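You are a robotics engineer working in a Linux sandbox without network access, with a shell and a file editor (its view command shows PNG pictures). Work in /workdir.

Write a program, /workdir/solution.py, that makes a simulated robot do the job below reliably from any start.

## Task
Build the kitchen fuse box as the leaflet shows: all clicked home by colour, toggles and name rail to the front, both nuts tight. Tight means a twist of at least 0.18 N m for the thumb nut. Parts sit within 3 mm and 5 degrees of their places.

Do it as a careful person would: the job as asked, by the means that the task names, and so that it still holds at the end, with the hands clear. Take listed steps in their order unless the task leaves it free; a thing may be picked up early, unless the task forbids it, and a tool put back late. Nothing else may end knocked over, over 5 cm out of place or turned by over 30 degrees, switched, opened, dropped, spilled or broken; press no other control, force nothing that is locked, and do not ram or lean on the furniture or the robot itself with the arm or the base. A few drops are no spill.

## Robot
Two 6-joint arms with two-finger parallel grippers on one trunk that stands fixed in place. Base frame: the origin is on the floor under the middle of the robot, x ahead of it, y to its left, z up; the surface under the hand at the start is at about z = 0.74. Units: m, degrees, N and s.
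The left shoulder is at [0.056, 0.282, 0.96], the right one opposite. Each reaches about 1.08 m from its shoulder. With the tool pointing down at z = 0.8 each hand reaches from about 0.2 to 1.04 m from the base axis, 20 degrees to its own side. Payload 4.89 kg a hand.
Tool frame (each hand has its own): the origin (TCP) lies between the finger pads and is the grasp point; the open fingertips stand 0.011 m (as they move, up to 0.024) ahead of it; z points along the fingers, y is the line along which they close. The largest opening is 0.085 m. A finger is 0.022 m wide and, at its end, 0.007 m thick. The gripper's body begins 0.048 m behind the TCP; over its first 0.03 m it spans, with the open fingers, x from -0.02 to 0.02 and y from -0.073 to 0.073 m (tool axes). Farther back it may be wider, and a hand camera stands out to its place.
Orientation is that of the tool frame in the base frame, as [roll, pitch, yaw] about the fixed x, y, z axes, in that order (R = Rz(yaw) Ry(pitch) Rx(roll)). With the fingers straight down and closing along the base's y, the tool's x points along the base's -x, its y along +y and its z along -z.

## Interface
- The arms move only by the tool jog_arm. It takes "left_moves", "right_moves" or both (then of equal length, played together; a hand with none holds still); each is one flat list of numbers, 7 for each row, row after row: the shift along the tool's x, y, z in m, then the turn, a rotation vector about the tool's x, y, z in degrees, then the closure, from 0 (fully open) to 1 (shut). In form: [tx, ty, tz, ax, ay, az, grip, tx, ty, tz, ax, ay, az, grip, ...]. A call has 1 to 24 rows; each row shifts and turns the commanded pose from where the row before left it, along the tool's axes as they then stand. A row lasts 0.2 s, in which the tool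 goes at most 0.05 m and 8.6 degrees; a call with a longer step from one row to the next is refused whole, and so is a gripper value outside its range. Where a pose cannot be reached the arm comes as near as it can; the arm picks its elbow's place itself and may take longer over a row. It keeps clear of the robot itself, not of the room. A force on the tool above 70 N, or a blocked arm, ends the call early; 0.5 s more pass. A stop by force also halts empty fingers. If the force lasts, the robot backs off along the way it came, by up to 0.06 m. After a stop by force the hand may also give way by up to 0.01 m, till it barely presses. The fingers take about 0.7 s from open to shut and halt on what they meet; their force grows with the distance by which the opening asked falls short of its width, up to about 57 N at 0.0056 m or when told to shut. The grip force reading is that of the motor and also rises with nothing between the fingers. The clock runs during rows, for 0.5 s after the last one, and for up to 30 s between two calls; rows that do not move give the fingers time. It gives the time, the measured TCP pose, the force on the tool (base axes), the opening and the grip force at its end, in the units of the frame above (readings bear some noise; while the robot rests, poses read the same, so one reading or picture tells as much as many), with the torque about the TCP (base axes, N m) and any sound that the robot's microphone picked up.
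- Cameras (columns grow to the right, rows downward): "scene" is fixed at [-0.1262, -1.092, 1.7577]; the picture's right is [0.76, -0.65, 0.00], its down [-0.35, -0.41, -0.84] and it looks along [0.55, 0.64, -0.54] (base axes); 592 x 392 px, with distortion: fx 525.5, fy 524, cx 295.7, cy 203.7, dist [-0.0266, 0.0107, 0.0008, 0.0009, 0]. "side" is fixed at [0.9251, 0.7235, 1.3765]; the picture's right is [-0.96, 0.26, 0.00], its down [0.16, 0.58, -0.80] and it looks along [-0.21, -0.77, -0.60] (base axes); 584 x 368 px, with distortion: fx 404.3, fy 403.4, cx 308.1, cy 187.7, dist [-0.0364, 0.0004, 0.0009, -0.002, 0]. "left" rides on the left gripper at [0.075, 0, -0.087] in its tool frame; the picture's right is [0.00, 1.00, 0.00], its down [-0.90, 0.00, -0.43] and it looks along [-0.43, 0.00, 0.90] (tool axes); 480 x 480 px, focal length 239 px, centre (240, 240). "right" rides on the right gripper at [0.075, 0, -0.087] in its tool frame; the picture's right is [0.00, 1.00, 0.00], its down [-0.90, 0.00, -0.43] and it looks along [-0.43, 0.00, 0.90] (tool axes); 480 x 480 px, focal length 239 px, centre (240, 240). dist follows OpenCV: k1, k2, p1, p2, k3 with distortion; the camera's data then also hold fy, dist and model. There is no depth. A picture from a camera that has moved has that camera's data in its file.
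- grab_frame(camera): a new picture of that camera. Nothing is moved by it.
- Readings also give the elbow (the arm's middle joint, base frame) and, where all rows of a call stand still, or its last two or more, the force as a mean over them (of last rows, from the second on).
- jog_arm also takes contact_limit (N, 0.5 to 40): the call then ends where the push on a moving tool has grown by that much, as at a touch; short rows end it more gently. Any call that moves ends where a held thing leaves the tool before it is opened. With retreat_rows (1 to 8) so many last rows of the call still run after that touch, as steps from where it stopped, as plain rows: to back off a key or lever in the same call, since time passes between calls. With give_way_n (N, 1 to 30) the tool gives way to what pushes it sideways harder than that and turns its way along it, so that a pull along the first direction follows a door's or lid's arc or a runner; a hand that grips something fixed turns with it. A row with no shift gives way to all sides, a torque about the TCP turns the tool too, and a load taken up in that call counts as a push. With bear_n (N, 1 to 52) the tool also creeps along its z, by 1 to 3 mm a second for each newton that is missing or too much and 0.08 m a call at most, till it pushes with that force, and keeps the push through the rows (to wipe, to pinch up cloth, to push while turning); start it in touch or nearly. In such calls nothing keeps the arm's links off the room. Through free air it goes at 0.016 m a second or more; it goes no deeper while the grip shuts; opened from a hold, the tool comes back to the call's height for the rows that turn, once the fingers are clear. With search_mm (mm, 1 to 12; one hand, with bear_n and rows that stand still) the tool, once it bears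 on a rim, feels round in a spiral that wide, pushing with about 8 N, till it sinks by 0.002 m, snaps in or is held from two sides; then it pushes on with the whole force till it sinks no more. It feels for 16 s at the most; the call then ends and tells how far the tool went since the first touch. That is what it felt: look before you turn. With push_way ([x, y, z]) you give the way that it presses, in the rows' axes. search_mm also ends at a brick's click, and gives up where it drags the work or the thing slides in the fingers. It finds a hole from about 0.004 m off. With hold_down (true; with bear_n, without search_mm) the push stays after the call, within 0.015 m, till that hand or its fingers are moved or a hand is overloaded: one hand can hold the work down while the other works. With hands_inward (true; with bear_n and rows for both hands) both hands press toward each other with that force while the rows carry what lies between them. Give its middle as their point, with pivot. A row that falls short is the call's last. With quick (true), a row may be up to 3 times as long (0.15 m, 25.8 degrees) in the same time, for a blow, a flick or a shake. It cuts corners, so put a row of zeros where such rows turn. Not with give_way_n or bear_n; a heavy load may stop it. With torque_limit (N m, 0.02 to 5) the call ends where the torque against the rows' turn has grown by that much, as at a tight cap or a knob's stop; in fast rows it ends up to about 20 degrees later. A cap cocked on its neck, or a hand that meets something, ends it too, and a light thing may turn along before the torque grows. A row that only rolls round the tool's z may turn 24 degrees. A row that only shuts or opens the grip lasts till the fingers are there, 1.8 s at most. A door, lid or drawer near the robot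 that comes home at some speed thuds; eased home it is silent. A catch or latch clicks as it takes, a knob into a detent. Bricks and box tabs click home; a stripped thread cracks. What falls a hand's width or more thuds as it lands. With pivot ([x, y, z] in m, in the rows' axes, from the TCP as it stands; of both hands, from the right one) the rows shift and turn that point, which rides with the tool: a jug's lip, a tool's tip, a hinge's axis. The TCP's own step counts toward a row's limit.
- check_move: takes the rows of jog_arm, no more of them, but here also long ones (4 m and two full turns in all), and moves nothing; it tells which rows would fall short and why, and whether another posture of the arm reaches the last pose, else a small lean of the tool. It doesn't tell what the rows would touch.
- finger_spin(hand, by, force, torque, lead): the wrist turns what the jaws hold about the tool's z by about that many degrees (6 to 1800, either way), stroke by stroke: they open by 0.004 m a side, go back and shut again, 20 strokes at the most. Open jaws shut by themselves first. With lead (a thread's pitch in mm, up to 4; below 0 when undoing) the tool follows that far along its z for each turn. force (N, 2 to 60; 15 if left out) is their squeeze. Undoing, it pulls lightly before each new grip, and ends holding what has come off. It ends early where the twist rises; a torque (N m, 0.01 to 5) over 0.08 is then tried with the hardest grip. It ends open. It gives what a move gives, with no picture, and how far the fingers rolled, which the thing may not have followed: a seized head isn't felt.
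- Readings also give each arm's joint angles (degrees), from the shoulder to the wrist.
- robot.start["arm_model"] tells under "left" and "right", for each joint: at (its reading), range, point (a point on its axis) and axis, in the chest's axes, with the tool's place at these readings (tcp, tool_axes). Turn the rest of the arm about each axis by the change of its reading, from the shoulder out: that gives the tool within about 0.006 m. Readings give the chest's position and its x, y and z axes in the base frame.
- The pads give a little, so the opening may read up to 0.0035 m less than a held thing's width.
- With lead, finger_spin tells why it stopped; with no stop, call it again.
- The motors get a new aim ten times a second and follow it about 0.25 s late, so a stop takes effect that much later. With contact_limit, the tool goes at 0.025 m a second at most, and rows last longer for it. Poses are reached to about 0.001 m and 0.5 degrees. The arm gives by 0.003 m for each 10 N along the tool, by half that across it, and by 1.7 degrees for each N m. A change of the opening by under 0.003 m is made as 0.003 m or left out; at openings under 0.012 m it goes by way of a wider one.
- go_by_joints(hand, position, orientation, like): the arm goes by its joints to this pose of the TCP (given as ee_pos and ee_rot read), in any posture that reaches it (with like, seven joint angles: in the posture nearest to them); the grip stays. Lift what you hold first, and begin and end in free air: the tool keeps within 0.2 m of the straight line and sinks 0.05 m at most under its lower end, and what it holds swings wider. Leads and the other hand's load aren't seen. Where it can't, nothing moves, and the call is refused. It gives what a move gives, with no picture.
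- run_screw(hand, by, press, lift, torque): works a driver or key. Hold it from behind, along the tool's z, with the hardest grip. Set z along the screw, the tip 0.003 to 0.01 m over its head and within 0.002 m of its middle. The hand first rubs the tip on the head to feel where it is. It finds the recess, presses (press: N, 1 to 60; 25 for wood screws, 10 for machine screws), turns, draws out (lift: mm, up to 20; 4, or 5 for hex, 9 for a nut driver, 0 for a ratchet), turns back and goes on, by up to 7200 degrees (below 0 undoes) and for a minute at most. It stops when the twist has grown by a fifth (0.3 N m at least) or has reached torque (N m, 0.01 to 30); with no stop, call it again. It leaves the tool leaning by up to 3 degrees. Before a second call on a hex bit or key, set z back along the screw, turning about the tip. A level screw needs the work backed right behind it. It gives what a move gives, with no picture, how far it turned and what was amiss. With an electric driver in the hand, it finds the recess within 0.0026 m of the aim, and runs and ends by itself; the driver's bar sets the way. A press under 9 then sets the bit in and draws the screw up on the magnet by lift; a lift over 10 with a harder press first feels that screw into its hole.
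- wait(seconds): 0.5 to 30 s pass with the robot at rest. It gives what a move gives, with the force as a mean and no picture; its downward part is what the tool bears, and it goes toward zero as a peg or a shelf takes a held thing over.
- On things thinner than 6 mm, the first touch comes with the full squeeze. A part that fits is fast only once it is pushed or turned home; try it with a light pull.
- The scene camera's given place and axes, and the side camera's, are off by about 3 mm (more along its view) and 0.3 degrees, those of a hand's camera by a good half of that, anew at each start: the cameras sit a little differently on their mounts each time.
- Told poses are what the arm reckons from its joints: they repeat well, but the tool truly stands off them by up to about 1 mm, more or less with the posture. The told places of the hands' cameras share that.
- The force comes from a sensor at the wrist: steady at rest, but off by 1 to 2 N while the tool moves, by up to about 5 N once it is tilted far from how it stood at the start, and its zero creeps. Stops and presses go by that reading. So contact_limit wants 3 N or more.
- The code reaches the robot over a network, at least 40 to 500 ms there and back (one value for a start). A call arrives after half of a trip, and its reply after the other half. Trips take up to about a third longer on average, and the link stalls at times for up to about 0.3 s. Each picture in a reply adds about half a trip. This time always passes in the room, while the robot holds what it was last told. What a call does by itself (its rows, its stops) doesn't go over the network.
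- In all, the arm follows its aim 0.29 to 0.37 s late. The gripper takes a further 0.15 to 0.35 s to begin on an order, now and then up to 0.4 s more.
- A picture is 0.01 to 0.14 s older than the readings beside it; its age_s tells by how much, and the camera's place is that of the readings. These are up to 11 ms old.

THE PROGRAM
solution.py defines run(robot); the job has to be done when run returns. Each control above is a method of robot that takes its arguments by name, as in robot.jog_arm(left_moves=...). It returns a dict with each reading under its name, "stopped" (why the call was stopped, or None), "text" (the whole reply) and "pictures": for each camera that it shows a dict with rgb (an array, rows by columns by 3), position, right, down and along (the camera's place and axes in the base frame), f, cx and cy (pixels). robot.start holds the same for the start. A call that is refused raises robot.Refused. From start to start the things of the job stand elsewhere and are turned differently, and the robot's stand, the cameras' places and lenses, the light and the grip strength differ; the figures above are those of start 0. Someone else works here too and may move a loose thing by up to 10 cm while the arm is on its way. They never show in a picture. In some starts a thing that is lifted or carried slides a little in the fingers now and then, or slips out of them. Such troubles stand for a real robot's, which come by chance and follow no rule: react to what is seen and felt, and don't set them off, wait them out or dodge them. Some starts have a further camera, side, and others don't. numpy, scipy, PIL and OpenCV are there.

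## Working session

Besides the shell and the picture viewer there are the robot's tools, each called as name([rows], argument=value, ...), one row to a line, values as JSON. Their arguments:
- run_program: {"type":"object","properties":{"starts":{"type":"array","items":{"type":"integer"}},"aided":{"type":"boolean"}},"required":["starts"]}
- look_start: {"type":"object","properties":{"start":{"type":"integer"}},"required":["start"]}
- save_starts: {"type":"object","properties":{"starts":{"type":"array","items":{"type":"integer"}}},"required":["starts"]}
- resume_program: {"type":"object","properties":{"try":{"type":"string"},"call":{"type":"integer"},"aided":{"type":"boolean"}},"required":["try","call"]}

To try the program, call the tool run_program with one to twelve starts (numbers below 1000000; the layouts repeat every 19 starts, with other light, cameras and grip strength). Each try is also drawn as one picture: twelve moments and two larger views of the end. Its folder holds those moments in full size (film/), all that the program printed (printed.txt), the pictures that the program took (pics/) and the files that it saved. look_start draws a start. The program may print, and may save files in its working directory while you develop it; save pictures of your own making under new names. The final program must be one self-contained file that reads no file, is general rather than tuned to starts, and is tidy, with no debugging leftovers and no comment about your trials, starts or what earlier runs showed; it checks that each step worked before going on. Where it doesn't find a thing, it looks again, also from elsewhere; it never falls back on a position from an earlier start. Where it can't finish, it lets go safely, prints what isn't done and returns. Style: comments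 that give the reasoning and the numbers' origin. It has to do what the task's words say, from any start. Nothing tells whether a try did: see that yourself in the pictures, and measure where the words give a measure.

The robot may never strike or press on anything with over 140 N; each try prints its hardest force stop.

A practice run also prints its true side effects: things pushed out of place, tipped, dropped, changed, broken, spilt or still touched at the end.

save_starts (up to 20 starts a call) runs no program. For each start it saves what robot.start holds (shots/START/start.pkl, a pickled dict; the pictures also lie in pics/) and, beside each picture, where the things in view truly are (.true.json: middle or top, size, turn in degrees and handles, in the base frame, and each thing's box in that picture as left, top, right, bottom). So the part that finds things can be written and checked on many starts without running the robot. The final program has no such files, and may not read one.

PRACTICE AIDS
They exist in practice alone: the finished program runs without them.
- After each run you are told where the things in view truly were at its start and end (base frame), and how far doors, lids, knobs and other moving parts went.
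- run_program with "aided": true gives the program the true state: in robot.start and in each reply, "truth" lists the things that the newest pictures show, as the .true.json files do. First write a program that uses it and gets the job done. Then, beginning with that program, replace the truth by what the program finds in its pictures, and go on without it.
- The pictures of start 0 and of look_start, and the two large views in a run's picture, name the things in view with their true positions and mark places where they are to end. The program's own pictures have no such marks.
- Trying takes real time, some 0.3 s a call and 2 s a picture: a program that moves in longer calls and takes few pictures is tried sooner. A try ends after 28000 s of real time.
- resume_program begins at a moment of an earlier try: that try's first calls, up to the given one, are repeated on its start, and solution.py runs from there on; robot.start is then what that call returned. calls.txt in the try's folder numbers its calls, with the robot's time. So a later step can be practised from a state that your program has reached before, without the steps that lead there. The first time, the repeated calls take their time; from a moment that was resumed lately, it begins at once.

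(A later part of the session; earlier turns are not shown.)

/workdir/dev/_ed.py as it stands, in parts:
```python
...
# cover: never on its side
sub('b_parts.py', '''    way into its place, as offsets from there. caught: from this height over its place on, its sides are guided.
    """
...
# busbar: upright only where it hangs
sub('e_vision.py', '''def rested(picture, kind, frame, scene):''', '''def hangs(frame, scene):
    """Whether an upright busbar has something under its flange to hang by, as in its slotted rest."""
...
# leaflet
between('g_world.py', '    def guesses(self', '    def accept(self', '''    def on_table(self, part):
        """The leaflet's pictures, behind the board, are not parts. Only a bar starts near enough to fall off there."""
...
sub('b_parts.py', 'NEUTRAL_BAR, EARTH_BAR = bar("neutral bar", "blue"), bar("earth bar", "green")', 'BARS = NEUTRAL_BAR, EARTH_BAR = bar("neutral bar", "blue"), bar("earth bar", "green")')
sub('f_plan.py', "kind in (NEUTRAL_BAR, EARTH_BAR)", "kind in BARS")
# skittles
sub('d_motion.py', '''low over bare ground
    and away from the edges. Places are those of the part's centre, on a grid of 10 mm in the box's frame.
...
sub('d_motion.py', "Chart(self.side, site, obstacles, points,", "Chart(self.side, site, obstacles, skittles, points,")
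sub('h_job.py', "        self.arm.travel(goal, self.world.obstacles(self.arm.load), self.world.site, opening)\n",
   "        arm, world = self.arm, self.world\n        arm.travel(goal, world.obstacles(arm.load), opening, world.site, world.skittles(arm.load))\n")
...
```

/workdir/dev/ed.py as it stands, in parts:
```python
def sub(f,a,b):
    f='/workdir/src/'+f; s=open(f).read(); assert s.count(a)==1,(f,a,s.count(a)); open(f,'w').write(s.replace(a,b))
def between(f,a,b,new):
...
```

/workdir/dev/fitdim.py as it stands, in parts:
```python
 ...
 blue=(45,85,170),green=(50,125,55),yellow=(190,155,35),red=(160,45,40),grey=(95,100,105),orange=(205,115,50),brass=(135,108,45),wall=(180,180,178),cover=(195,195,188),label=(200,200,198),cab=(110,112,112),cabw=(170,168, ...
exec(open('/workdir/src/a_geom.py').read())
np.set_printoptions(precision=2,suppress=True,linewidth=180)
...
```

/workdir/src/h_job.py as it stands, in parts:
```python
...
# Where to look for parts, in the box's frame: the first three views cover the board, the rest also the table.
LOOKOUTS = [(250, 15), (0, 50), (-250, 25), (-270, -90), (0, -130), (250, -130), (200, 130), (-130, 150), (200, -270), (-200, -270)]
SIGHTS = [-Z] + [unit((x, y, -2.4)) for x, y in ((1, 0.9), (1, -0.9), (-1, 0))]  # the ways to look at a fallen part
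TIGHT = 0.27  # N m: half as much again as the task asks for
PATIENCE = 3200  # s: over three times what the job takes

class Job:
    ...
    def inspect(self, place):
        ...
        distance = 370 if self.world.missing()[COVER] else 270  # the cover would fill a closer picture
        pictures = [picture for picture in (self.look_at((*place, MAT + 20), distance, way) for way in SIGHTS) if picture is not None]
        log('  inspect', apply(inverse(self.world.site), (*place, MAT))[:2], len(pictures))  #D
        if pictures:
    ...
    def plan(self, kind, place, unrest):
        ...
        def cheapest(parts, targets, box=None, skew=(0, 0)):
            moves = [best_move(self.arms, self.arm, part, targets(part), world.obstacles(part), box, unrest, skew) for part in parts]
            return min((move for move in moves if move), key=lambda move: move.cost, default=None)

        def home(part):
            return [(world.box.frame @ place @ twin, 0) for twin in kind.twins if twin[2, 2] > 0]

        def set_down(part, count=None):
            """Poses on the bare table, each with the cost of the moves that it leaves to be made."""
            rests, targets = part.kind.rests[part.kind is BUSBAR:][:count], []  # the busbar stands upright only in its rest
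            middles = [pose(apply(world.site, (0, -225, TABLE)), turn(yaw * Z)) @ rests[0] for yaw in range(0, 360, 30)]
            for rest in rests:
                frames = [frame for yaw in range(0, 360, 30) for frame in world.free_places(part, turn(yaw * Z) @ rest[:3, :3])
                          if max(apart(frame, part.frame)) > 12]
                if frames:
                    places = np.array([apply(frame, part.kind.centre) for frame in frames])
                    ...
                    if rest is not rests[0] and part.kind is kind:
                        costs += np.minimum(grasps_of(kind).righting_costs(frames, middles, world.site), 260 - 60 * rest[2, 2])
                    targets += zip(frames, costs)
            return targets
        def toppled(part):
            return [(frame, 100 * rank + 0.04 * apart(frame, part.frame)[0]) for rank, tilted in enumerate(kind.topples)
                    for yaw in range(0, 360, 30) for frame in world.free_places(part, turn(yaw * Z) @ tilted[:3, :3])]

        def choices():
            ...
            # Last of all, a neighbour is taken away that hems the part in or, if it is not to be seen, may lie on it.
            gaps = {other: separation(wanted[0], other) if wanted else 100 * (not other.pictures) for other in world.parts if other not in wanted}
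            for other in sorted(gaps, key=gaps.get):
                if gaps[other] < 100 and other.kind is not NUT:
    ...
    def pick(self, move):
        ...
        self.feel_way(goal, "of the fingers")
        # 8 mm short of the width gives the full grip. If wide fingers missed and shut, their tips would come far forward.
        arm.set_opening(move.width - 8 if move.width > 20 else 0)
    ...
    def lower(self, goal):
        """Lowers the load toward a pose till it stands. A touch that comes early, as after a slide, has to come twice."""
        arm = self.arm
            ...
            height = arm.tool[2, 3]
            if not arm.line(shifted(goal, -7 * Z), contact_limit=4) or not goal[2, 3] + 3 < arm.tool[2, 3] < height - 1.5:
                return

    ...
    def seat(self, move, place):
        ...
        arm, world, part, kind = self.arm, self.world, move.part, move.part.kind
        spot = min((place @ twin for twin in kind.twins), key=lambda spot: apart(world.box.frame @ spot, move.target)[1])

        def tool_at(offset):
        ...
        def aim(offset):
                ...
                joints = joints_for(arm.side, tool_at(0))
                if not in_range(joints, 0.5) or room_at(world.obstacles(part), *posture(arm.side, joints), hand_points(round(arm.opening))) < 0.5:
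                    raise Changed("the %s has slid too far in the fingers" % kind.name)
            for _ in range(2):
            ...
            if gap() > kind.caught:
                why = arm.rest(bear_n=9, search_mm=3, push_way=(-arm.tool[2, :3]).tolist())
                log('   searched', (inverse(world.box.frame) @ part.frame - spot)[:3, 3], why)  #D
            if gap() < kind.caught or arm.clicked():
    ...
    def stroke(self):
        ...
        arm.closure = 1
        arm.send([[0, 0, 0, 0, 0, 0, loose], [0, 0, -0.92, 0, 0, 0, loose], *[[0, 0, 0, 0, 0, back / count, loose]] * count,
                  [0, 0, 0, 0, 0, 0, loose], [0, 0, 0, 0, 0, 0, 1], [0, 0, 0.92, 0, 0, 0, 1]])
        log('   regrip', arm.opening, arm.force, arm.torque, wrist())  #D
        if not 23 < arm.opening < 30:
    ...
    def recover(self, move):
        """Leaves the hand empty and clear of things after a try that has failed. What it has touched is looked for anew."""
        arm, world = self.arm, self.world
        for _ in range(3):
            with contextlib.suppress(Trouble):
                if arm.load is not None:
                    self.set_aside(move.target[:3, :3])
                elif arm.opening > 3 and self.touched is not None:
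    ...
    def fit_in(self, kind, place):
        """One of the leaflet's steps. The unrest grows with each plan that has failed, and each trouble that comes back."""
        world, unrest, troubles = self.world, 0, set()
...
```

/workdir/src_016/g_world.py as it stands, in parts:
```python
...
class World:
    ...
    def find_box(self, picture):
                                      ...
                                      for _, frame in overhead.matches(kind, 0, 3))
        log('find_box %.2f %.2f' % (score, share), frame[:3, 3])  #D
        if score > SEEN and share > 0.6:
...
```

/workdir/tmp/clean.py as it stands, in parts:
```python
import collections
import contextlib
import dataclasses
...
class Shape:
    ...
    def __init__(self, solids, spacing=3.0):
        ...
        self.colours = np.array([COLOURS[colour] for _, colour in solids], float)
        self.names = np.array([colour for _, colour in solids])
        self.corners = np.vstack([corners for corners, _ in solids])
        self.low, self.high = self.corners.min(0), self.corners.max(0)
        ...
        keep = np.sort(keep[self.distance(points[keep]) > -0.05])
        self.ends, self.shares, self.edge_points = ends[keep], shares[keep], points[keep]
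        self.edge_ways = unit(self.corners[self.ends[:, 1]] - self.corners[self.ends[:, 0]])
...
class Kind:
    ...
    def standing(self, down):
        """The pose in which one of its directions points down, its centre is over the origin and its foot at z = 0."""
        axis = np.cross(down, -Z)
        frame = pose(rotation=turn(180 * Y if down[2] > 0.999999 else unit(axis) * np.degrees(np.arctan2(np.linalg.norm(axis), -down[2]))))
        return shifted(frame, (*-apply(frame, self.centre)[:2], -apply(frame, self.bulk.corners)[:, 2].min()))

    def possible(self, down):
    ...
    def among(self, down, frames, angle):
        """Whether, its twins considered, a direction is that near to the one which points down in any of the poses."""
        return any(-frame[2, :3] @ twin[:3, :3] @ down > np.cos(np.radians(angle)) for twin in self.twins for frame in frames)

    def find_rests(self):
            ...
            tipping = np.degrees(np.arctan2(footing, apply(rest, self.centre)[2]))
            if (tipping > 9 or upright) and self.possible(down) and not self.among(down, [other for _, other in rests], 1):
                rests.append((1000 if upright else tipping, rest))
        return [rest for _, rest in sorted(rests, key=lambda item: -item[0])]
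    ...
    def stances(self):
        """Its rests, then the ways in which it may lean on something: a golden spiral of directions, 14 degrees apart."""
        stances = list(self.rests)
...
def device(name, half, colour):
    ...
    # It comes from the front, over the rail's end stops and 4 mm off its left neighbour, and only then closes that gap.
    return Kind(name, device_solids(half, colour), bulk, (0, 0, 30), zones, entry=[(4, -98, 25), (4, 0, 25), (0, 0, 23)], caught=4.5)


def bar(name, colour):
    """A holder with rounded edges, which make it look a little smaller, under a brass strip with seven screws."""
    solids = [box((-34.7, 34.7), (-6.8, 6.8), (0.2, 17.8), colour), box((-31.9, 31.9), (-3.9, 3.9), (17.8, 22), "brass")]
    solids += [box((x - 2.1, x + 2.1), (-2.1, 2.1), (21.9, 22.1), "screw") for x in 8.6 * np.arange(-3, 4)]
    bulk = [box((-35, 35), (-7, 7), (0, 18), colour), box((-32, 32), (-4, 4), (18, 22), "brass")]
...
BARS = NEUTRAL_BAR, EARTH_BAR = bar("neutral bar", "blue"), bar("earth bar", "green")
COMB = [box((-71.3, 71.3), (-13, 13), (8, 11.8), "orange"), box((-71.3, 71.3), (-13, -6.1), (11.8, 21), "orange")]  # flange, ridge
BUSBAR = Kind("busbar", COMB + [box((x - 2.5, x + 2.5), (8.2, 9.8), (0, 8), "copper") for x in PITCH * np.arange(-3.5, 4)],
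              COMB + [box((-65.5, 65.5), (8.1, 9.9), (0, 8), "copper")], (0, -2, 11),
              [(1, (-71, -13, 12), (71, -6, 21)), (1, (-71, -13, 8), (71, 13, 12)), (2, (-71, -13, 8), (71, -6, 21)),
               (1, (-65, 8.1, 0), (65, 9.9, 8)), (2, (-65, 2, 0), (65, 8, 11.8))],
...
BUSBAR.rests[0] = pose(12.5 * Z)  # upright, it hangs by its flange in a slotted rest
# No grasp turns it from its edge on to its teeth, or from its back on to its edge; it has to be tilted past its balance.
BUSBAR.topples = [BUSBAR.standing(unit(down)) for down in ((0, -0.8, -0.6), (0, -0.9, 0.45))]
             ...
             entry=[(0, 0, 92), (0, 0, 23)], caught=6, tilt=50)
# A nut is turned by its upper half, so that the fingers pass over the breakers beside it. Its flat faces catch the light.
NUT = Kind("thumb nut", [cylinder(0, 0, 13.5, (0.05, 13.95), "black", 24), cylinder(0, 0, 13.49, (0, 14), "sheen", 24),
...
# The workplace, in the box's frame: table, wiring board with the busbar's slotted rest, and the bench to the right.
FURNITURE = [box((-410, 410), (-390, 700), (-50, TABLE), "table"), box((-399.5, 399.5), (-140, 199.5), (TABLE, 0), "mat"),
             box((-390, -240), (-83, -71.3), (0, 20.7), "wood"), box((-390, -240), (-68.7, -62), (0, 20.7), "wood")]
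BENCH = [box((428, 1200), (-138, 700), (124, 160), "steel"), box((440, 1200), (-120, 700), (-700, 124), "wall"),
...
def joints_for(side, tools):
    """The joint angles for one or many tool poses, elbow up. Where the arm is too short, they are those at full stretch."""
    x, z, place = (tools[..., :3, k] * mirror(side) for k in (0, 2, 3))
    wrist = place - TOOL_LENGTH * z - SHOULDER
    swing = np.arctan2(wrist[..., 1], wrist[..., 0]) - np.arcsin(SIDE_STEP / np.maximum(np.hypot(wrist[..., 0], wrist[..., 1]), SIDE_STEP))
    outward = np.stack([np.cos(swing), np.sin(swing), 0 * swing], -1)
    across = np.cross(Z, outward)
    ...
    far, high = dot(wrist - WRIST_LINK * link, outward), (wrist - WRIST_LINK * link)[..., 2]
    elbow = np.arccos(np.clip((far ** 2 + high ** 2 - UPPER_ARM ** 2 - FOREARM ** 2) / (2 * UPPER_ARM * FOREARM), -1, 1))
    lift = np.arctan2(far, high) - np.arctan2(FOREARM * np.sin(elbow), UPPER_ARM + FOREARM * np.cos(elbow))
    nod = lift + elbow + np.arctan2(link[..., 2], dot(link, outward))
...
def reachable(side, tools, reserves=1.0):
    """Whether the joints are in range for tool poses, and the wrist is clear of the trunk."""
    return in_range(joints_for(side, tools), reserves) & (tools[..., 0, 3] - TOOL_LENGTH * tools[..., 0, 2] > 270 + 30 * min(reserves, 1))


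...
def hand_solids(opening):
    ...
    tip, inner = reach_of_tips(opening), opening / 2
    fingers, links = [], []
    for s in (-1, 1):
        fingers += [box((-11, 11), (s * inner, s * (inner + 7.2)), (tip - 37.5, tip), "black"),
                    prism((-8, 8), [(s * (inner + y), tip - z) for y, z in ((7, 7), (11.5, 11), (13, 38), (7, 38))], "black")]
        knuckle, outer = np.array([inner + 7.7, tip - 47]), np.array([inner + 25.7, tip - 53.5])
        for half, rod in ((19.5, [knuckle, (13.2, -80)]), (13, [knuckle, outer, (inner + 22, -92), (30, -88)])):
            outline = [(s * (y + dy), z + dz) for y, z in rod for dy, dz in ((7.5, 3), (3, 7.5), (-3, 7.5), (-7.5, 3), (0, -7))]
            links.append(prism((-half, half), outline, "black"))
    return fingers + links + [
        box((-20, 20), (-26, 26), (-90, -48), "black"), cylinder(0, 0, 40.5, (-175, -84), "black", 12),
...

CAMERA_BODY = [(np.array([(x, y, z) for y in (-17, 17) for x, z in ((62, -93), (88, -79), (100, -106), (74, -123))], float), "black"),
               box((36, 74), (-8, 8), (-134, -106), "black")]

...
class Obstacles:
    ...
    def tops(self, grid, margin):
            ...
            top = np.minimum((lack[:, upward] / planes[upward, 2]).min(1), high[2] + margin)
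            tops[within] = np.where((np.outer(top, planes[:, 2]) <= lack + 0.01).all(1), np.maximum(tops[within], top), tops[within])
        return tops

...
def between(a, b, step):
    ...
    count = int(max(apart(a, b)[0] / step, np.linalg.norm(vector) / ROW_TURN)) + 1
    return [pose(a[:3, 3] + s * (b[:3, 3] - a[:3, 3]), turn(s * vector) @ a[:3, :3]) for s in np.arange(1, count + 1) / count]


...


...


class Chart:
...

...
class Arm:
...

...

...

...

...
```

```bash
cd /workdir/dev && cat > tidy1.py <<'E'
from ed import *
F='a_geom.py'
sub(F,'import collections\n','''"""Builds the kitchen fuse box as its leaflet shows: bars, leakage switch, six breakers, busbar, cover and two nuts.

The hand cameras find the box and the loose parts by fitting solid models of them to the pictures. Each part is then
pinched by a grasp that suits both where it lies and where it is to go, or first set down in a better pose, carried
low, lined up by a look at it and the box, and pressed till it clicks. The nuts are turned till the wrist feels their
twist. Each step is checked; after a slip, a touch or a moved part, the program looks again and plans anew.
"""
import collections
''')
sub(F,'''        self.names = np.array([colour for _, colour in solids])\n''','')
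sub(F,'self.ends, self.shares, self.edge_points = ends[keep], shares[keep], points[keep]','self.ends, self.edge_points = ends[keep], points[keep]')
F='b_parts.py'
sub(F,'''        axis = np.cross(down, -Z)
        frame = pose(rotation=turn(180 * Y if down[2] > 0.999999 else unit(axis) * np.degrees(np.arctan2(np.linalg.norm(axis), -down[2]))))
''','''        axis = np.cross(down, -Z)
        angle = np.degrees(np.arctan2(np.linalg.norm(axis), -down[2]))
        frame = pose(rotation=turn(180 * Y if down[2] > 0.999999 else unit(axis) * angle))
''')
sub(F,'''        return any(-frame[2, :3] @ twin[:3, :3] @ down > np.cos(np.radians(angle)) for twin in self.twins for frame in frames)
''','''        least = np.cos(np.radians(angle))
        return any(-frame[2, :3] @ twin[:3, :3] @ down > least for twin in self.twins for frame in frames)
''')
sub(F,'''            if (tipping > 9 or upright) and self.possible(down) and not self.among(down, [other for _, other in rests], 1):
''','''            new = not self.among(down, [other for _, other in rests], 1)
            if (tipping > 9 or upright) and self.possible(down) and new:
''')
sub(F,'"""Its rests, then the ways in which it may lean on something: a golden spiral of directions, 14 degrees apart."""','"""Its rests, then the ways in which it may lean: a golden spiral of directions, 14 degrees apart."""')
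sub(F,'''    return Kind(name, device_solids(half, colour), bulk, (0, 0, 30), zones, entry=[(4, -98, 25), (4, 0, 25), (0, 0, 23)], caught=4.5)
''','''    entry = [(4, -98, 25), (4, 0, 25), (0, 0, 23)]
    return Kind(name, device_solids(half, colour), bulk, (0, 0, 30), zones, entry=entry, caught=4.5)
''')
sub(F,'''(0.2, 17.8), colour), box((-31.9''','''(0.2, 17.8), colour),
              box((-31.9''')
sub(F,'''COMB = [box((-71.3, 71.3), (-13, 13), (8, 11.8), "orange"), box((-71.3, 71.3), (-13, -6.1), (11.8, 21), "orange")]  # flange, ridge
BUSBAR = Kind("busbar", COMB + [box((x - 2.5, x + 2.5), (8.2, 9.8), (0, 8), "copper") for x in PITCH * np.arange(-3.5, 4)],
              COMB + [box((-65.5, 65.5), (8.1, 9.9), (0, 8), "copper")], (0, -2, 11),
''','''# The busbar is a flange with a ridge on top, by which it is pushed home, and a tooth below for each breaker's width.
COMB = [box((-71.3, 71.3), (-13, 13), (8, 11.8), "orange"), box((-71.3, 71.3), (-13, -6.1), (11.8, 21), "orange")]
TEETH = [box((x - 2.5, x + 2.5), (8.2, 9.8), (0, 8), "copper") for x in PITCH * np.arange(-3.5, 4)]
BUSBAR = Kind("busbar", COMB + TEETH, COMB + [box((-65.5, 65.5), (8.1, 9.9), (0, 8), "copper")], (0, -2, 11),
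''')
sub(F,'# No grasp turns it from its edge on to its teeth, or from its back on to its edge; it has to be tilted past its balance.','# No grasp turns it from its edge on to its teeth, or from its back on to its edge; it must be tilted past its balance.')
sub(F,'# A nut is turned by its upper half, so that the fingers pass over the breakers beside it. Its flat faces catch the light.','# A nut is turned by its upper half, so that the fingers pass over the breakers. Its flat faces catch the light.')
sub(F,'''(-50, TABLE), "table"), box((-399.5''','''(-50, TABLE), "table"),
             box((-399.5''')
F='c_arm.py'
sub(F,'"""The joint angles for one or many tool poses, elbow up. Where the arm is too short, they are those at full stretch."""','"""The joint angles for one or many tool poses, elbow up; where the arm is too short, those at full stretch."""')
sub(F,'''    swing = np.arctan2(wrist[..., 1], wrist[..., 0]) - np.arcsin(SIDE_STEP / np.maximum(np.hypot(wrist[..., 0], wrist[..., 1]), SIDE_STEP))
''','''    radius = np.maximum(np.hypot(wrist[..., 0], wrist[..., 1]), SIDE_STEP)
    swing = np.arctan2(wrist[..., 1], wrist[..., 0]) - np.arcsin(SIDE_STEP / radius)
''')
sub(F,'''    elbow = np.arccos(np.clip((far ** 2 + high ** 2 - UPPER_ARM ** 2 - FOREARM ** 2) / (2 * UPPER_ARM * FOREARM), -1, 1))
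''','''    cosine = (far ** 2 + high ** 2 - UPPER_ARM ** 2 - FOREARM ** 2) / (2 * UPPER_ARM * FOREARM)
    elbow = np.arccos(np.clip(cosine, -1, 1))
''')
sub(F,'''    return in_range(joints_for(side, tools), reserves) & (tools[..., 0, 3] - TOOL_LENGTH * tools[..., 0, 2] > 270 + 30 * min(reserves, 1))
''','''    ahead = tools[..., 0, 3] - TOOL_LENGTH * tools[..., 0, 2]
    return in_range(joints_for(side, tools), reserves) & (ahead > 270 + 30 * min(reserves, 1))
''')
sub(F,'''    fingers, links = [], []
''','''    backing, rounding = ((7, 7), (11.5, 11), (13, 38), (7, 38)), ((7.5, 3), (3, 7.5), (-3, 7.5), (-7.5, 3), (0, -7))
    fingers, links = [], []
''')
sub(F,'for y, z in ((7, 7), (11.5, 11), (13, 38), (7, 38))]','for y, z in backing]')
sub(F,'''            outline = [(s * (y + dy), z + dz) for y, z in rod for dy, dz in ((7.5, 3), (3, 7.5), (-3, 7.5), (-7.5, 3), (0, -7))]
            links.append(prism((-half, half), outline, "black"))
''','''            links.append(prism((-half, half), [(s * (y + dy), z + dz) for y, z in rod for dy, dz in rounding], "black"))
''')
sub(F,'''CAMERA_BODY = [(np.array([(x, y, z) for y in (-17, 17) for x, z in ((62, -93), (88, -79), (100, -106), (74, -123))], float), "black"),
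               box(''','''CAMERA_OUTLINE = (62, -93), (88, -79), (100, -106), (74, -123)  # in x and z
CAMERA_BODY = [(np.array([(x, y, z) for y in (-17, 17) for x, z in CAMERA_OUTLINE], float), "black"),
               box(''')
sub(F,'''            tops[within] = np.where((np.outer(top, planes[:, 2]) <= lack + 0.01).all(1), np.maximum(tops[within], top), tops[within])
''','''            inside = (np.outer(top, planes[:, 2]) <= lack + 0.01).all(1)
            tops[within] = np.where(inside, np.maximum(tops[within], top), tops[within])
''')
F='d_motion.py'
sub(F,'''    return [pose(a[:3, 3] + s * (b[:3, 3] - a[:3, 3]), turn(s * vector) @ a[:3, :3]) for s in np.arange(1, count + 1) / count]
''','''    shares = np.arange(1, count + 1) / count
    return [pose(a[:3, 3] + s * (b[:3, 3] - a[:3, 3]), turn(s * vector) @ a[:3, :3]) for s in shares]
''')
sub(F,'''enough=enough), obstacles.clearance(balls''','''enough=enough),
               obstacles.clearance(balls''')
sub(F,'''    # A still row at each corner lets the arm catch up.
    return [tool for a, b in best for tool in [tool for tool, _ in by_joints(side, a, b, ROW_LENGTH, ROW_TURN)] + [b]] or [goal]
''','''    path = []
    for a, b in best:  # a still row at each corner lets the arm catch up
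        path += [tool for tool, _ in by_joints(side, a, b, ROW_LENGTH, ROW_TURN)] + [b]
    return path or [goal]
''')
sub(F,'''        steps, lowest = np.unique(np.round(points[:, :2] / 5).clip(-self.RIM, self.RIM).astype(int) + self.RIM, axis=0, return_index=True)
''','''        steps = np.round(points[:, :2] / 5).clip(-self.RIM, self.RIM).astype(int) + self.RIM
        steps, lowest = np.unique(steps, axis=0, return_index=True)
''')
sub(F,'''index[:, :-1], 10), (index[1:, 1:]''','''index[:, :-1], 10),
                 (index[1:, 1:]''')
sub(F,'''            spent = np.r_[0, sums[chain]]
            while corners[-1] < len(chain):  # the longest straight stretch that is about as safe
                i = corners[-1]
                corners.append(next(j for j in range(len(chain), i, -1) if j == i + 1 or self.along(risks, np.linspace(places[i], places[j], 150)).mean()
                                    * np.linalg.norm(places[j] - places[i]) < 1.02 * (spent[j] - spent[i]) + 8))
            legs = [np.linspace(a, b, int(np.linalg.norm(b - a) / 27) + 2) for a, b in zip(places[corners], places[corners[1:]])]
''','''            spent = np.r_[0, sums[chain]]
            while corners[-1] < len(chain):  # the longest straight stretch that is about as safe
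                i = corners[-1]
                corners.append(next(j for j in range(len(chain), i, -1) if j == i + 1
                                    or straight(places[i], places[j]) < 1.02 * (spent[j] - spent[i]) + 8))
            legs = [np.linspace(a, b, int(np.linalg.norm(b - a) / 27) + 2)
                    for a, b in zip(places[corners], places[corners[1:]])]
''')
sub(F,'''        def way_to(cell, last_height):
''','''        def straight(a, b):
            return self.along(risks, np.linspace(a, b, 150)).mean() * np.linalg.norm(b - a)

        def way_to(cell, last_height):
''')
sub(F,'''[cell], z, rotation) for z, rotation in zip''','''[cell], z, rotation)
                   for z, rotation in zip''')
sub(F,'''        self.load, self.hold, self.width = None, None, 0  # the part in the fingers, its pose in the tool's frame, its width
''','''        self.load, self.hold, self.width = None, None, 0  # the part it holds, that one's pose in the tool, its width
''')
sub(F,'''        self.torque = np.array(reply[self.side + "_moment"], float)
''','''        self.torque = np.array(reply[self.side + "_moment"], float)  #D
''')
sub(F,'''            path = Chart(self.side, site, obstacles, skittles, points, apply(self.hold, self.load.kind.centre)).way(self.tool, goal)
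''','''            chart = Chart(self.side, site, obstacles, skittles, points, apply(self.hold, self.load.kind.centre))
            path = chart.way(self.tool, goal)
''')
sub(F,'''            if not reachable(self.side, np.array(path), 0.2).all() or any(obstacles.clearance(balls[:, :3], balls[:, 3]) < 6 for balls in links):
''','''            if (not reachable(self.side, np.array(path), 0.2).all()
                    or any(obstacles.clearance(balls[:, :3], balls[:, 3]) < 6 for balls in links)):
''')
F='e_vision.py'
sub(F,'"""Looks across each edge for steps in colour: where they are, to a fraction of a pixel, and how clear (1 is plain).','"""Looks across each edge for steps in colour: where they are, in pixels, and how clear (1 is plain).')
sub(F,'''"""The camera's place on the hand, from the light strips on the sides of the open fingers; the nominal one if unclear.''','''"""The camera's place on the hand, from the light strips on the open fingers; the nominal one if unclear.''')
sub(F,'''np.sign(47 - y) * Y) for side in''','''np.sign(47 - y) * Y)
             for side in''')
sub(F,'''    chosen = np.flatnonzero(picture.shows(picture.project(points)) & (np.abs(dot(ways, points - picture.eye)) < 0.93 * distance))
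''','''    across = np.abs(dot(ways, points - picture.eye)) < 0.93 * distance  # not seen end on
    chosen = np.flatnonzero(picture.shows(picture.project(points)) & across)
''')
sub(F,'''    votes = most_met(clearness * worth[:, None], normals @ shifts.T, span) * (1 - 0.08 * (shifts ** 2).sum(1) / span ** 2)
''','''    nearness = 1 - 0.08 * (shifts ** 2).sum(1) / span ** 2
    votes = most_met(clearness * worth[:, None], normals @ shifts.T, span) * nearness
''')
sub(F,'''span, axes) for picture, chosen, contrast in outlines''','''span, axes)
                 for picture, chosen, contrast in outlines''')
sub(F,'''        expected, each = shift * (stage == 0), np.arange(len(place))  # the shift keeps parallel edges from being mixed up
''','''        expected, each = shift * (stage == 0), np.arange(len(place))  # the shift keeps parallel edges apart
''')
sub(F,'''    alike = likeness(tint(picture.sample(picture.smooth, grid[seen][None])[0]), tint(shaded(colour[seen], normal[seen])))
''','''    alike = likeness(picture.tints(grid[seen]), tint(shaded(colour[seen], normal[seen])))
''')
sub(F,'''    seen = tint(picture.sample(picture.smooth, beside[None])[0])
''','''    seen = picture.tints(beside)
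''')
sub(F,'''    def crossings(self, points, ways):
        """For points on edges: their pixels, the edges' normals in the picture, and pixels per mm across the edge."""
''','''    def tints(self, pixels):
        return tint(self.sample(self.smooth, pixels[None])[0])

    def crossings(self, frame, points, ways):
        """For points on a thing's edges: their pixels, the edges' normals in the picture, and pixels per mm across."""
        points, ways = apply(frame, points), ways @ frame[:3, :3].T
''')
sub(F,'picture.crossings(apply(picture.tool, points), ways @ picture.tool[:3, :3].T)','picture.crossings(picture.tool, points, ways)')
sub(F,'picture.crossings(points[chosen], ways[chosen])','picture.crossings(frame, shape.edge_points[chosen], shape.edge_ways[chosen])')
sub(F,'picture.crossings(points, shape.edge_ways[chosen] @ frame[:3, :3].T)','picture.crossings(frame, shape.edge_points[chosen], shape.edge_ways[chosen])')
s=open('/workdir/src/'+F).read(); a='picture.crossings(apply(frame, shape.edge_points[chosen]), shape.edge_ways[chosen] @ frame[:3, :3].T)'; assert s.count(a)==2
open('/workdir/src/'+F,'w').write(s.replace(a,'picture.crossings(frame, shape.edge_points[chosen], shape.edge_ways[chosen])'))
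sub(F,'''    faces = [(point, tuple(materials[i])) for i, count in enumerate(np.floor(40 * shares / shares.sum()).astype(int)) if count
''','''    counts = np.floor(40 * shares / shares.sum()).astype(int)
    faces = [(point, tuple(materials[i])) for i, count in enumerate(counts) if count
''')
sub(F,'''"""Which of a picture's pixels have the colour that the known scene gives them, and which lie at one of its edges."""''','''"""Which of a picture's pixels have the colour that the known scene gives them, and which lie at its edges."""''')
sub(F,'''        self.sources = tint(cv2.GaussianBlur(picture.rgb, (0, 0), blur)), np.dstack([picture.free, *explained(picture, scene)])
''','''        masks = np.dstack([picture.free, *explained(picture, scene)])
        self.sources = tint(cv2.GaussianBlur(picture.rgb, (0, 0), blur)), masks
''')
sub(F,'''            tints, masks = (cv2.warpPerspective(source, lens @ to_camera, self.size, flags=cv2.INTER_LINEAR | cv2.WARP_INVERSE_MAP) for source in self.sources)
            ahead = np.add.outer(to_camera[2, 1] * np.arange(self.size[1]), to_camera[2, 0] * np.arange(self.size[0])) + to_camera[2, 2] > 0
''','''            warp, flags = lens @ to_camera, cv2.INTER_LINEAR | cv2.WARP_INVERSE_MAP
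            tints, masks = (cv2.warpPerspective(source, warp, self.size, flags=flags) for source in self.sources)
            columns, rows = (np.arange(n) for n in self.size)
            ahead = np.add.outer(to_camera[2, 1] * rows, to_camera[2, 0] * columns) + to_camera[2, 2] > 0
''')
sub(F,'''            self.layers[level] = tints, hidden, 1 - 0.65 * masks[..., 1], strength, (dot(dy, dy) - dot(dx, dx)) / power, -2 * dot(dx, dy) / power
''','''            cosine, sine = (dot(dy, dy) - dot(dx, dx)) / power, -2 * dot(dx, dy) / power
            self.layers[level] = tints, hidden, 1 - 0.65 * masks[..., 1], strength, cosine, sine
''')
sub(F,'''                along = np.maximum(np.float32(np.cos(2 * np.pi * what / WAYS)) * cosine + np.float32(np.sin(2 * np.pi * what / WAYS)) * sine, 0)
''','''                angle = 2 * np.pi * what / WAYS
                along = np.maximum(np.float32(np.cos(angle)) * cosine + np.float32(np.sin(angle)) * sine, 0)
''')
sub(F,'"""The poses at which a part in one stance, that high over the mat, matches best, each with its score from 0 to 1."""','"""The poses at which a part in one stance, that high over the mat, matches best, with scores from 0 to 1."""')
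sub(F,'''            whats = (np.round((headings + yaw) * WAYS / 180).astype(int) % WAYS).tolist() + [colour for _, colour in faces]
''','''            ways = np.round((headings + yaw) * WAYS / 180).astype(int) % WAYS
            whats = ways.tolist() + [colour for _, colour in faces]
''')
sub(F,'''            place = (*(self.low + CELL * np.array([x, y])), MAT + floor)
            found.append((best[y, x] / 3 / len(points), pose(place, turn(yaws[best_yaw[y, x]] * Z)) @ kind.stances[stance]))
''','''            frame = pose((*(self.low + CELL * np.array([x, y])), MAT + floor), turn(yaws[best_yaw[y, x]] * Z))
            found.append((best[y, x] / 3 / len(points), frame @ kind.stances[stance]))
''')
sub(F,'''    ways = unit(points - above)
    return above[2] + ways[:, 2] * trace([item for item in scene if np.abs(item[1][2, :3]).max() > 0.999], above, ways)[0]
''','''    ways, square = unit(points - above), [(shape, frame) for shape, frame in scene if np.abs(frame[2, :3]).max() > 0.999]
    return above[2] + ways[:, 2] * trace(square, above, ways)[0]
'''.replace('''    ways, square = unit(points - above), [''','''    ways = unit(points - above)
    square = ['''))
sub(F,'''        points[:, :2] += (middle - points)[:, :2] * np.minimum(1, 3.5 / (np.linalg.norm((middle - points)[:, :2], axis=1, keepdims=True) + 1e-9))
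''','''        inward = (middle - points)[:, :2]
        points[:, :2] += inward * np.minimum(1, 3.5 / (np.linalg.norm(inward, axis=1, keepdims=True) + 1e-9))
''')
sub(F,'''spread, reach) for other in lookalikes(kind, start) if other is start''','''spread, reach)
                for other in lookalikes(kind, start) if other is start''')
sub(F,'"""Fits a part in any pose, which takes pictures from several sides. It is taken to lie flat if that suits them too."""','"""Fits a part in any pose, from pictures from several sides. It is taken to lie flat if that suits them too."""')
sub(F,'''view.frame, scene)) for picture, view in zip(pictures, views)]''','''view.frame, scene))
                  for picture, view in zip(pictures, views)]''')
sub(F,'''-drop * Z) for swing in''','''-drop * Z)
              for swing in''')
sub(F,'Of several trial moves, given by','Of several moves, given by')
F='f_plan.py'
sub(F,'''            cells = np.array(list(itertools.product(*[((np.arange(n) + 0.5) / n - 0.5) * s for n, s in zip(counts, size)])))
''','''            ticks = [((np.arange(n) + 0.5) / n - 0.5) * s for n, s in zip(counts, size)]
            cells = np.array(list(itertools.product(*ticks)))
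''')
sub(F,'''np.meshgrid((0, -4, 4, -8, 8, -14, 14, -21, 21), depths - reach))''','''np.meshgrid(OFF_CENTRE, depths - reach))''')
sub(F,'''HOVER = 22  # a part is lifted and set down straight over this height
''','''HOVER = 22  # a part is lifted and set down straight over this height
OFF_CENTRE = (0, -4, 4, -8, 8, -14, 14, -21, 21)  # where along a face the pads, 22 wide and 37.5 long, may be set
''')
sub(F,'''                cost = 2500 / np.maximum(area, 1) + 0.7 * np.abs(lever @ x) + 0.15 * np.abs(lever @ z) + 0.2 * np.abs(sides[:, 0])
''','''                cost = 2500 / np.maximum(area, 1) + 0.7 * np.abs(lever @ x) + 0.15 * np.abs(lever @ z)
                cost += 0.2 * np.abs(sides[:, 0])
''')
sub(F,'''        self.tools, (self.widths, self.costs, self.zones) = np.array(tools), np.array(facts).T
        if kind.round:
            copies = [pose(rotation=turn(yaw * Z)) for yaw in range(0, 180, 30)]
            self.tools = np.concatenate([copy @ self.tools for copy in copies])
            self.widths, self.costs, self.zones = (np.tile(a, len(copies)) for a in (self.widths, self.costs, self.zones))
''','''        copies = [pose(rotation=turn(yaw * Z)) for yaw in range(0, 180 if kind.round else 1, 30)]
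        self.tools = np.concatenate([copy @ np.array(tools) for copy in copies])
        self.widths, self.costs, self.zones = np.array(facts * len(copies)).T
''')
sub(F,'''    for stop in [tool] + [shifted(tool, offset) for offset in offsets] + [backed(tool, retreat / 2), backed(tool, retreat)]:
        joints = joints_for(side, stop)
        room = min(room, room_at(obstacles, *posture(side, joints), hand_points(round(width)), 6)) if in_range(joints, 0.8) else 0
        if room < 1.3:
''','''    for stop in [tool, *(shifted(tool, by) for by in offsets), backed(tool, retreat / 2), backed(tool, retreat)]:
        joints = joints_for(side, stop)
        if not in_range(joints, 0.8):
            return 0, None
        room = min(room, room_at(obstacles, *posture(side, joints), hand_points(round(width)), 6))
        if room < 1.3:
''')
sub(F,'''        own = min(kind.bulk.distance(apply(grasp, points)).min(), hand_shape(opening).distance(apply(inverse(grasp), kind.bulk.edge_points)).min())
        open_room = min(room, 2 * own, *(obstacles.clearance(apply(backed(tool, by), points), enough=6) for by in range(0, retreat + 1, 10)))
''','''        own = min(kind.bulk.distance(apply(grasp, points)).min(),
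                  hand_shape(opening).distance(apply(inverse(grasp), kind.bulk.edge_points)).min())
        others = [obstacles.clearance(apply(backed(tool, by), points), enough=6) for by in range(0, retreat + 1, 10)]
        open_room = min(room, 2 * own, *others)
''')
sub(F,'''        arm, target, approach, grasp, width = arms[int(a)], targets[int(t)][0], approaches[int(i)], grasps.tools[int(i)], grasps.widths[int(i)]
''','''        arm, target = arms[int(a)], targets[int(t)][0]
        approach, grasp, width = approaches[int(i)], grasps.tools[int(i)], grasps.widths[int(i)]
''')
sub(F,'''                best, best_cost = Move(arm, part, approach, grasp, width, target, taking[a, i][1], leaving[1], seats, cost), cost
''','''                best = Move(arm, part, approach, grasp, width, target, taking[a, i][1], leaving[1], seats, cost)
                best_cost = cost
''')
F='g_world.py'
sub(F,'''    near = np.linalg.norm(apply(a.frame, a.kind.shape.middle) - apply(b.frame, b.kind.shape.middle)) < a.kind.shape.radius + b.kind.shape.radius
    return near and (''','''    distance = np.linalg.norm(apply(a.frame, a.kind.shape.middle) - apply(b.frame, b.kind.shape.middle))
    return distance < a.kind.shape.radius + b.kind.shape.radius and (''')
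sub(F,'''    return any(np.less(apart(a @ pose(kind.centre), b @ twin @ pose(kind.centre)), (10, 20)).all() for twin in kind.twins)
''','''    centre = pose(kind.centre)
    return any(np.less(apart(a @ centre, b @ twin @ centre), (10, 20)).all() for twin in kind.twins)
''')
sub(F,'''        fixed = [WORKPLACE, BEHIND] + [ANY_PART] * unknown
        return Obstacles([(shape, self.site) for shape in fixed] + [(p.kind.bulk, p.frame) for p in [self.box] + self.parts if p is not without])
''','''        fixed = [(shape, self.site) for shape in [WORKPLACE, BEHIND] + [ANY_PART] * unknown]
        return Obstacles(fixed + [(p.kind.bulk, p.frame) for p in [self.box] + self.parts if p is not without])
''')
sub(F,'"""The poses on the bare table in front of the board in which a part, turned that way, is well clear of all else."""','"""The poses on the bare table in front of the board in which a part, turned that way, is clear of all else."""')
sub(F,'''            if y + corners[:, 1].min() > -375 and all(min(separation(there, other), separation(other, there)) > 45 for other in near):
''','''            gaps = (min(separation(there, other), separation(other, there)) for other in near)
            if y + corners[:, 1].min() > -375 and all(gap > 45 for gap in gaps):
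''')
sub(F,'''        score, share, frame = best_of(fit_lying([picture], kind, frame, [(WORKPLACE, frame if self.site is None else self.site)])
                                      for _, frame in overhead.matches(kind, 0, 3))
''','''        score, share, frame = best_of(
            fit_lying([picture], kind, frame, [(WORKPLACE, frame if self.site is None else self.site)])
            for _, frame in overhead.matches(kind, 0, 3))
''')
sub(F,'''for stance in stances for match in overhead''','''for stance in stances
                   for match in overhead''')
sub(F,'''            if part.score >= enough and self.missing()[part.kind] and not any(clash(part, other) for other in self.parts):
''','''            if part.score >= enough and self.missing()[part.kind] and self.has_room(part):
''')
s=open('/workdir/src/'+F).read(); a='not any(clash(part, other) for other in self.parts)'; print(s.count(a))
open('/workdir/src/'+F,'w').write(s.replace(a,'self.has_room(part)'))
sub(F,'''    def note_lead(self, part):''','''    def has_room(self, part):
        return not any(clash(part, other) for other in self.parts)

    def note_lead(self, part):''')
sub(F,'"""Takes in pictures of a place where something has happened. A fallen part may hide the box, or have shifted it."""','"""Takes in pictures of a place where something has happened. A fallen part may hide or have shifted the box."""')
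sub(F,'''                    part, resting = Part(kind, frame, score), apart(frame, rested(pictures[0], kind, frame, scene))[0] < 7
''','''                    part = Part(kind, frame, score)
                    resting = apart(frame, rested(pictures[0], kind, frame, scene))[0] < 7
''')
sub(F,'Only a bar starts near enough to fall off there.','Only a bar lies near enough to fall off there.')
F='h_job.py'
sub(F,'(250, -130), (200, 130)','(250, -130),\n            (200, 130)')
sub(F,'PATIENCE = 3200  # s: over three times what the job takes','PATIENCE = 3200  # s: about four minutes for each of the 13 steps')
sub(F,'''        pictures = [picture for picture in (self.look_at((*place, MAT + 20), distance, way) for way in SIGHTS) if picture is not None]
''','''        pictures = [self.look_at((*place, MAT + 20), distance, way) for way in SIGHTS]
        pictures = [picture for picture in pictures if picture is not None]
''')
sub(F,'''box, unrest, skew) for part in parts]''','''box, unrest, skew)
                     for part in parts]''')
sub(F,'''            rests, targets = part.kind.rests[part.kind is BUSBAR:][:count], []  # the busbar stands upright only in its rest
''','''            rests, targets = part.kind.rests[part.kind is BUSBAR:][:count], []  # a busbar is upright only in its rest
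''')
sub(F,'''                frames = [frame for yaw in range(0, 360, 30) for frame in world.free_places(part, turn(yaw * Z) @ rest[:3, :3])
                          if max(apart(frame, part.frame)) > 12]
''','''                frames = [frame for frame in all_round(part, rest) if max(apart(frame, part.frame)) > 12]
''')
sub(F,'''        def set_down(part, count=None):''','''        def all_round(part, stance):
            rotations = [turn(yaw * Z) @ stance[:3, :3] for yaw in range(0, 360, 30)]
            return [frame for rotation in rotations for frame in world.free_places(part, rotation)]

        def set_down(part, count=None):''')
sub(F,'''            return [(frame, 100 * rank + 0.04 * apart(frame, part.frame)[0]) for rank, tilted in enumerate(kind.topples)
                    for yaw in range(0, 360, 30) for frame in world.free_places(part, turn(yaw * Z) @ tilted[:3, :3])]
''','''            return [(frame, 100 * rank + 0.04 * apart(frame, part.frame)[0])
                    for rank, tilted in enumerate(kind.topples) for frame in all_round(part, tilted)]
''')
sub(F,'''        def home(part):
            return [(world.box.frame @ place @ twin, 0) for twin in kind.twins if''','''        def home(part):
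            return [(world.box.frame @ place @ twin, 0) for twin in part.kind.twins if''')
sub(F,'''                        costs += np.minimum(grasps_of(kind).righting_costs(frames, middles, world.site), 260 - 60 * rest[2, 2])
''','''                        righting = grasps_of(kind).righting_costs(frames, middles, world.site)
                        costs += np.minimum(righting, 260 - 60 * rest[2, 2])
''')
sub(F,'''(not other.pictures) for other in world.parts''','''(not other.pictures)
                    for other in world.parts''')
sub(F,'# 8 mm short of the width gives the full grip. If wide fingers missed and shut, their tips would come far forward.','# 8 mm short of the width gives the full grip. If wide fingers missed and shut, their tips would come forward.')
sub(F,'"""Lowers the load toward a pose till it stands. A touch that comes early, as after a slide, has to come twice."""','"""Lowers the load toward a pose till it stands. An early touch, as after a slide, has to come twice."""')
sub(F,'''            if not arm.line(shifted(goal, -7 * Z), contact_limit=4) or not goal[2, 3] + 3 < arm.tool[2, 3] < height - 1.5:
''','''            touched = arm.line(shifted(goal, -7 * Z), contact_limit=4)
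            if not (touched and goal[2, 3] + 3 < arm.tool[2, 3] < height - 1.5):
''')
sub(F,'''        spot = min((place @ twin for twin in kind.twins), key=lambda spot: apart(world.box.frame @ spot, move.target)[1])
''','''        spots = [place @ twin for twin in kind.twins]
        spot = min(spots, key=lambda spot: apart(world.box.frame @ spot, move.target)[1])
''')
sub(F,'''                if not in_range(joints, 0.5) or room_at(world.obstacles(part), *posture(arm.side, joints), hand_points(round(arm.opening))) < 0.5:
''','''                room = room_at(world.obstacles(part), *posture(arm.side, joints), hand_points(round(arm.opening)))
                if not in_range(joints, 0.5) or room < 0.5:
''')
sub(F,'''                why = arm.rest(bear_n=9,''','''                arm.rest(bear_n=9,''')
sub(F,'''[:3, 3], why)  #D''','''[:3, 3])  #D''')
sub(F,'''        arm.send([[0, 0, 0, 0, 0, 0, loose], [0, 0, -0.92, 0, 0, 0, loose], *[[0, 0, 0, 0, 0, back / count, loose]] * count,
''','''        arm.send([[0, 0, 0, 0, 0, 0, loose], [0, 0, -0.92, 0, 0, 0, loose],
                  *[[0, 0, 0, 0, 0, back / count, loose]] * count,
''')
sub(F,'"""Leaves the hand empty and clear of things after a try that has failed. What it has touched is looked for anew."""','"""Leaves the hand empty and clear of things after a trouble. What it has touched is looked for anew."""')
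sub(F,'''"""One of the leaflet's steps. The unrest grows with each plan that has failed, and each trouble that comes back."""''','''"""One of the leaflet's steps. The unrest grows with each plan that fails and each trouble that comes back."""''')
sub(F,'''            with contextlib.suppress(Trouble):
                self.lower(shifted(arm.tool, (MAT + TABLE - apply(arm.load.frame, arm.load.kind.bulk.corners)[:, 2].min()) * Z))
''','''            height = apply(arm.load.frame, arm.load.kind.bulk.corners)[:, 2].min() - (MAT + TABLE)
            with contextlib.suppress(Trouble):
                self.lower(shifted(arm.tool, -height * Z))
''')
E
wc -l ../tmp/reg?0.txt; cat ../tmp/reg?0.out; rm -rf ../src_pre; cp -r ../src ../src_pre; python tidy1.py; cd ..; dev/final.sh tmp/clean.py; python dev/lint.py tmp/clean.py;  awk 'length>120{print FNR": "$0}' tmp/clean.py
```

```text
   245 ../tmp/regA0.txt
   202 ../tmp/regB0.txt
   447 total
2
unused def run 2208
2217 lines; longest 120 ; over 140: 0 ; over 120: 0
```

```bash
cd /workdir/dev && export OMP_NUM_THREADS=1 OPENBLAS_NUM_THREADS=1; while pgrep -f reg.py >/dev/null; do sleep 5; done; cat ../tmp/reg?0.out; (python reg.py 1 3 0.2 ../tmp/regA1.txt > ../tmp/regA1.out 2>&1 &); (python reg.py 18 4 0.2 ../tmp/regB1.txt > ../tmp/regB1.out 2>&1 &); sleep 2
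```

```text
  fell earth leakage switch [ -38.7 -166.2  -10.7] [0. 0. 1.]
Trying again: the earth leakage switch has left the fingers
  fell thumb nut [-215.4  -28.9    0. ] [0. 0. 1.]
Trying again: the thumb nut has left the fingers
  fell thumb nut [-149.5   29.    13.1] [ 1. -0.  0.]
Trying again: the thumb nut has left the fingers
  fell thumb nut [-153.8  -63.2   13.1] [ 1. -0.  0.]
Trying again: the thumb nut has left the fingers
Trying again: things round the thumb nut are not as they were seen
Trying again: things round the thumb nut are not as they were seen
  fell thumb nut [-219.   -47.3    0. ] [0. 0. 1.]
Trying again: the thumb nut has left the fingers
  fell thumb nut [-167.7   49.2    0. ] [0. 0. 1.]
Trying again: the nut is not on its stud
Trying again: things round the thumb nut are not as they were seen
Trying again: things round the thumb nut are not as they were seen
Trying again: the nut has to be turned over
  fell thumb nut [  21.9 -215.8  -10.7] [0. 0. 1.]
Trying again: the thumb nut has left the fingers
The fuse box is built.
END 1041.2649624317075 433
  fell cover [-280.    66.1    0. ] [0. 0. 1.]
Trying again: the cover has left the fingers
  fell earth bar [   5.9 -205.7   11.3] [-0.  0. -1.]
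Trying again: the earth bar has left the fingers
  fell grey breaker [198.4 -77.8   0. ] [0. 0. 1.]
Trying again: the grey breaker has left the fingers
  fell thumb nut [-178.8  -24.7    0. ] [0. 0. 1.]
Trying again: the thumb nut has left the fingers
Trying again: 'NoneType' object is not subscriptable
Trying again: 'NoneType' object is not subscriptable
  fell thumb nut [-202.5  -20.    13.1] [ 1. -0.  0.]
Trying again: the thumb nut has left the fingers
Trying again: things round the thumb nut are not as they were seen
Trying again: things round the thumb nut are not as they were seen
Trying again: the nut has to be turned over
  fell thumb nut [  37.9 -261.6  -10.7] [0. 0. 1.]
Trying again: the thumb nut has left the fingers
  fell thumb nut [154.7  -9.   13.1] [ 1. -0.  0.]
Trying again: the nut is not on its stud
Trying again: things round the thumb nut are not as they were seen
Trying again: things round the thumb nut are not as they were seen
Trying again: 'NoneType' object is not subscriptable
Trying again: 'NoneType' object is not subscriptable
The fuse box is built.
END 1301.3397712318542 535
```

```bash
cd /workdir/dev && export OMP_NUM_THREADS=1 OPENBLAS_NUM_THREADS=1; while pgrep -f reg.py >/dev/null; do sleep 5; done; cmp ../tmp/regA0.txt ../tmp/regA1.txt; cmp ../tmp/regB0.txt ../tmp/regB1.txt; tail -1 ../tmp/reg?1.out; timeout 500 python toy.py 18 4 0.2 > ../tmp/t18.out 2>&1; grep -n -A14 "ERROR" ../tmp/t18.out | head -60
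```

```text
Still running in the background as job /tmp/bash_jobs.1000/9bb534e5ff6d (pid 4650).tail: option used in invalid context -- 1
```

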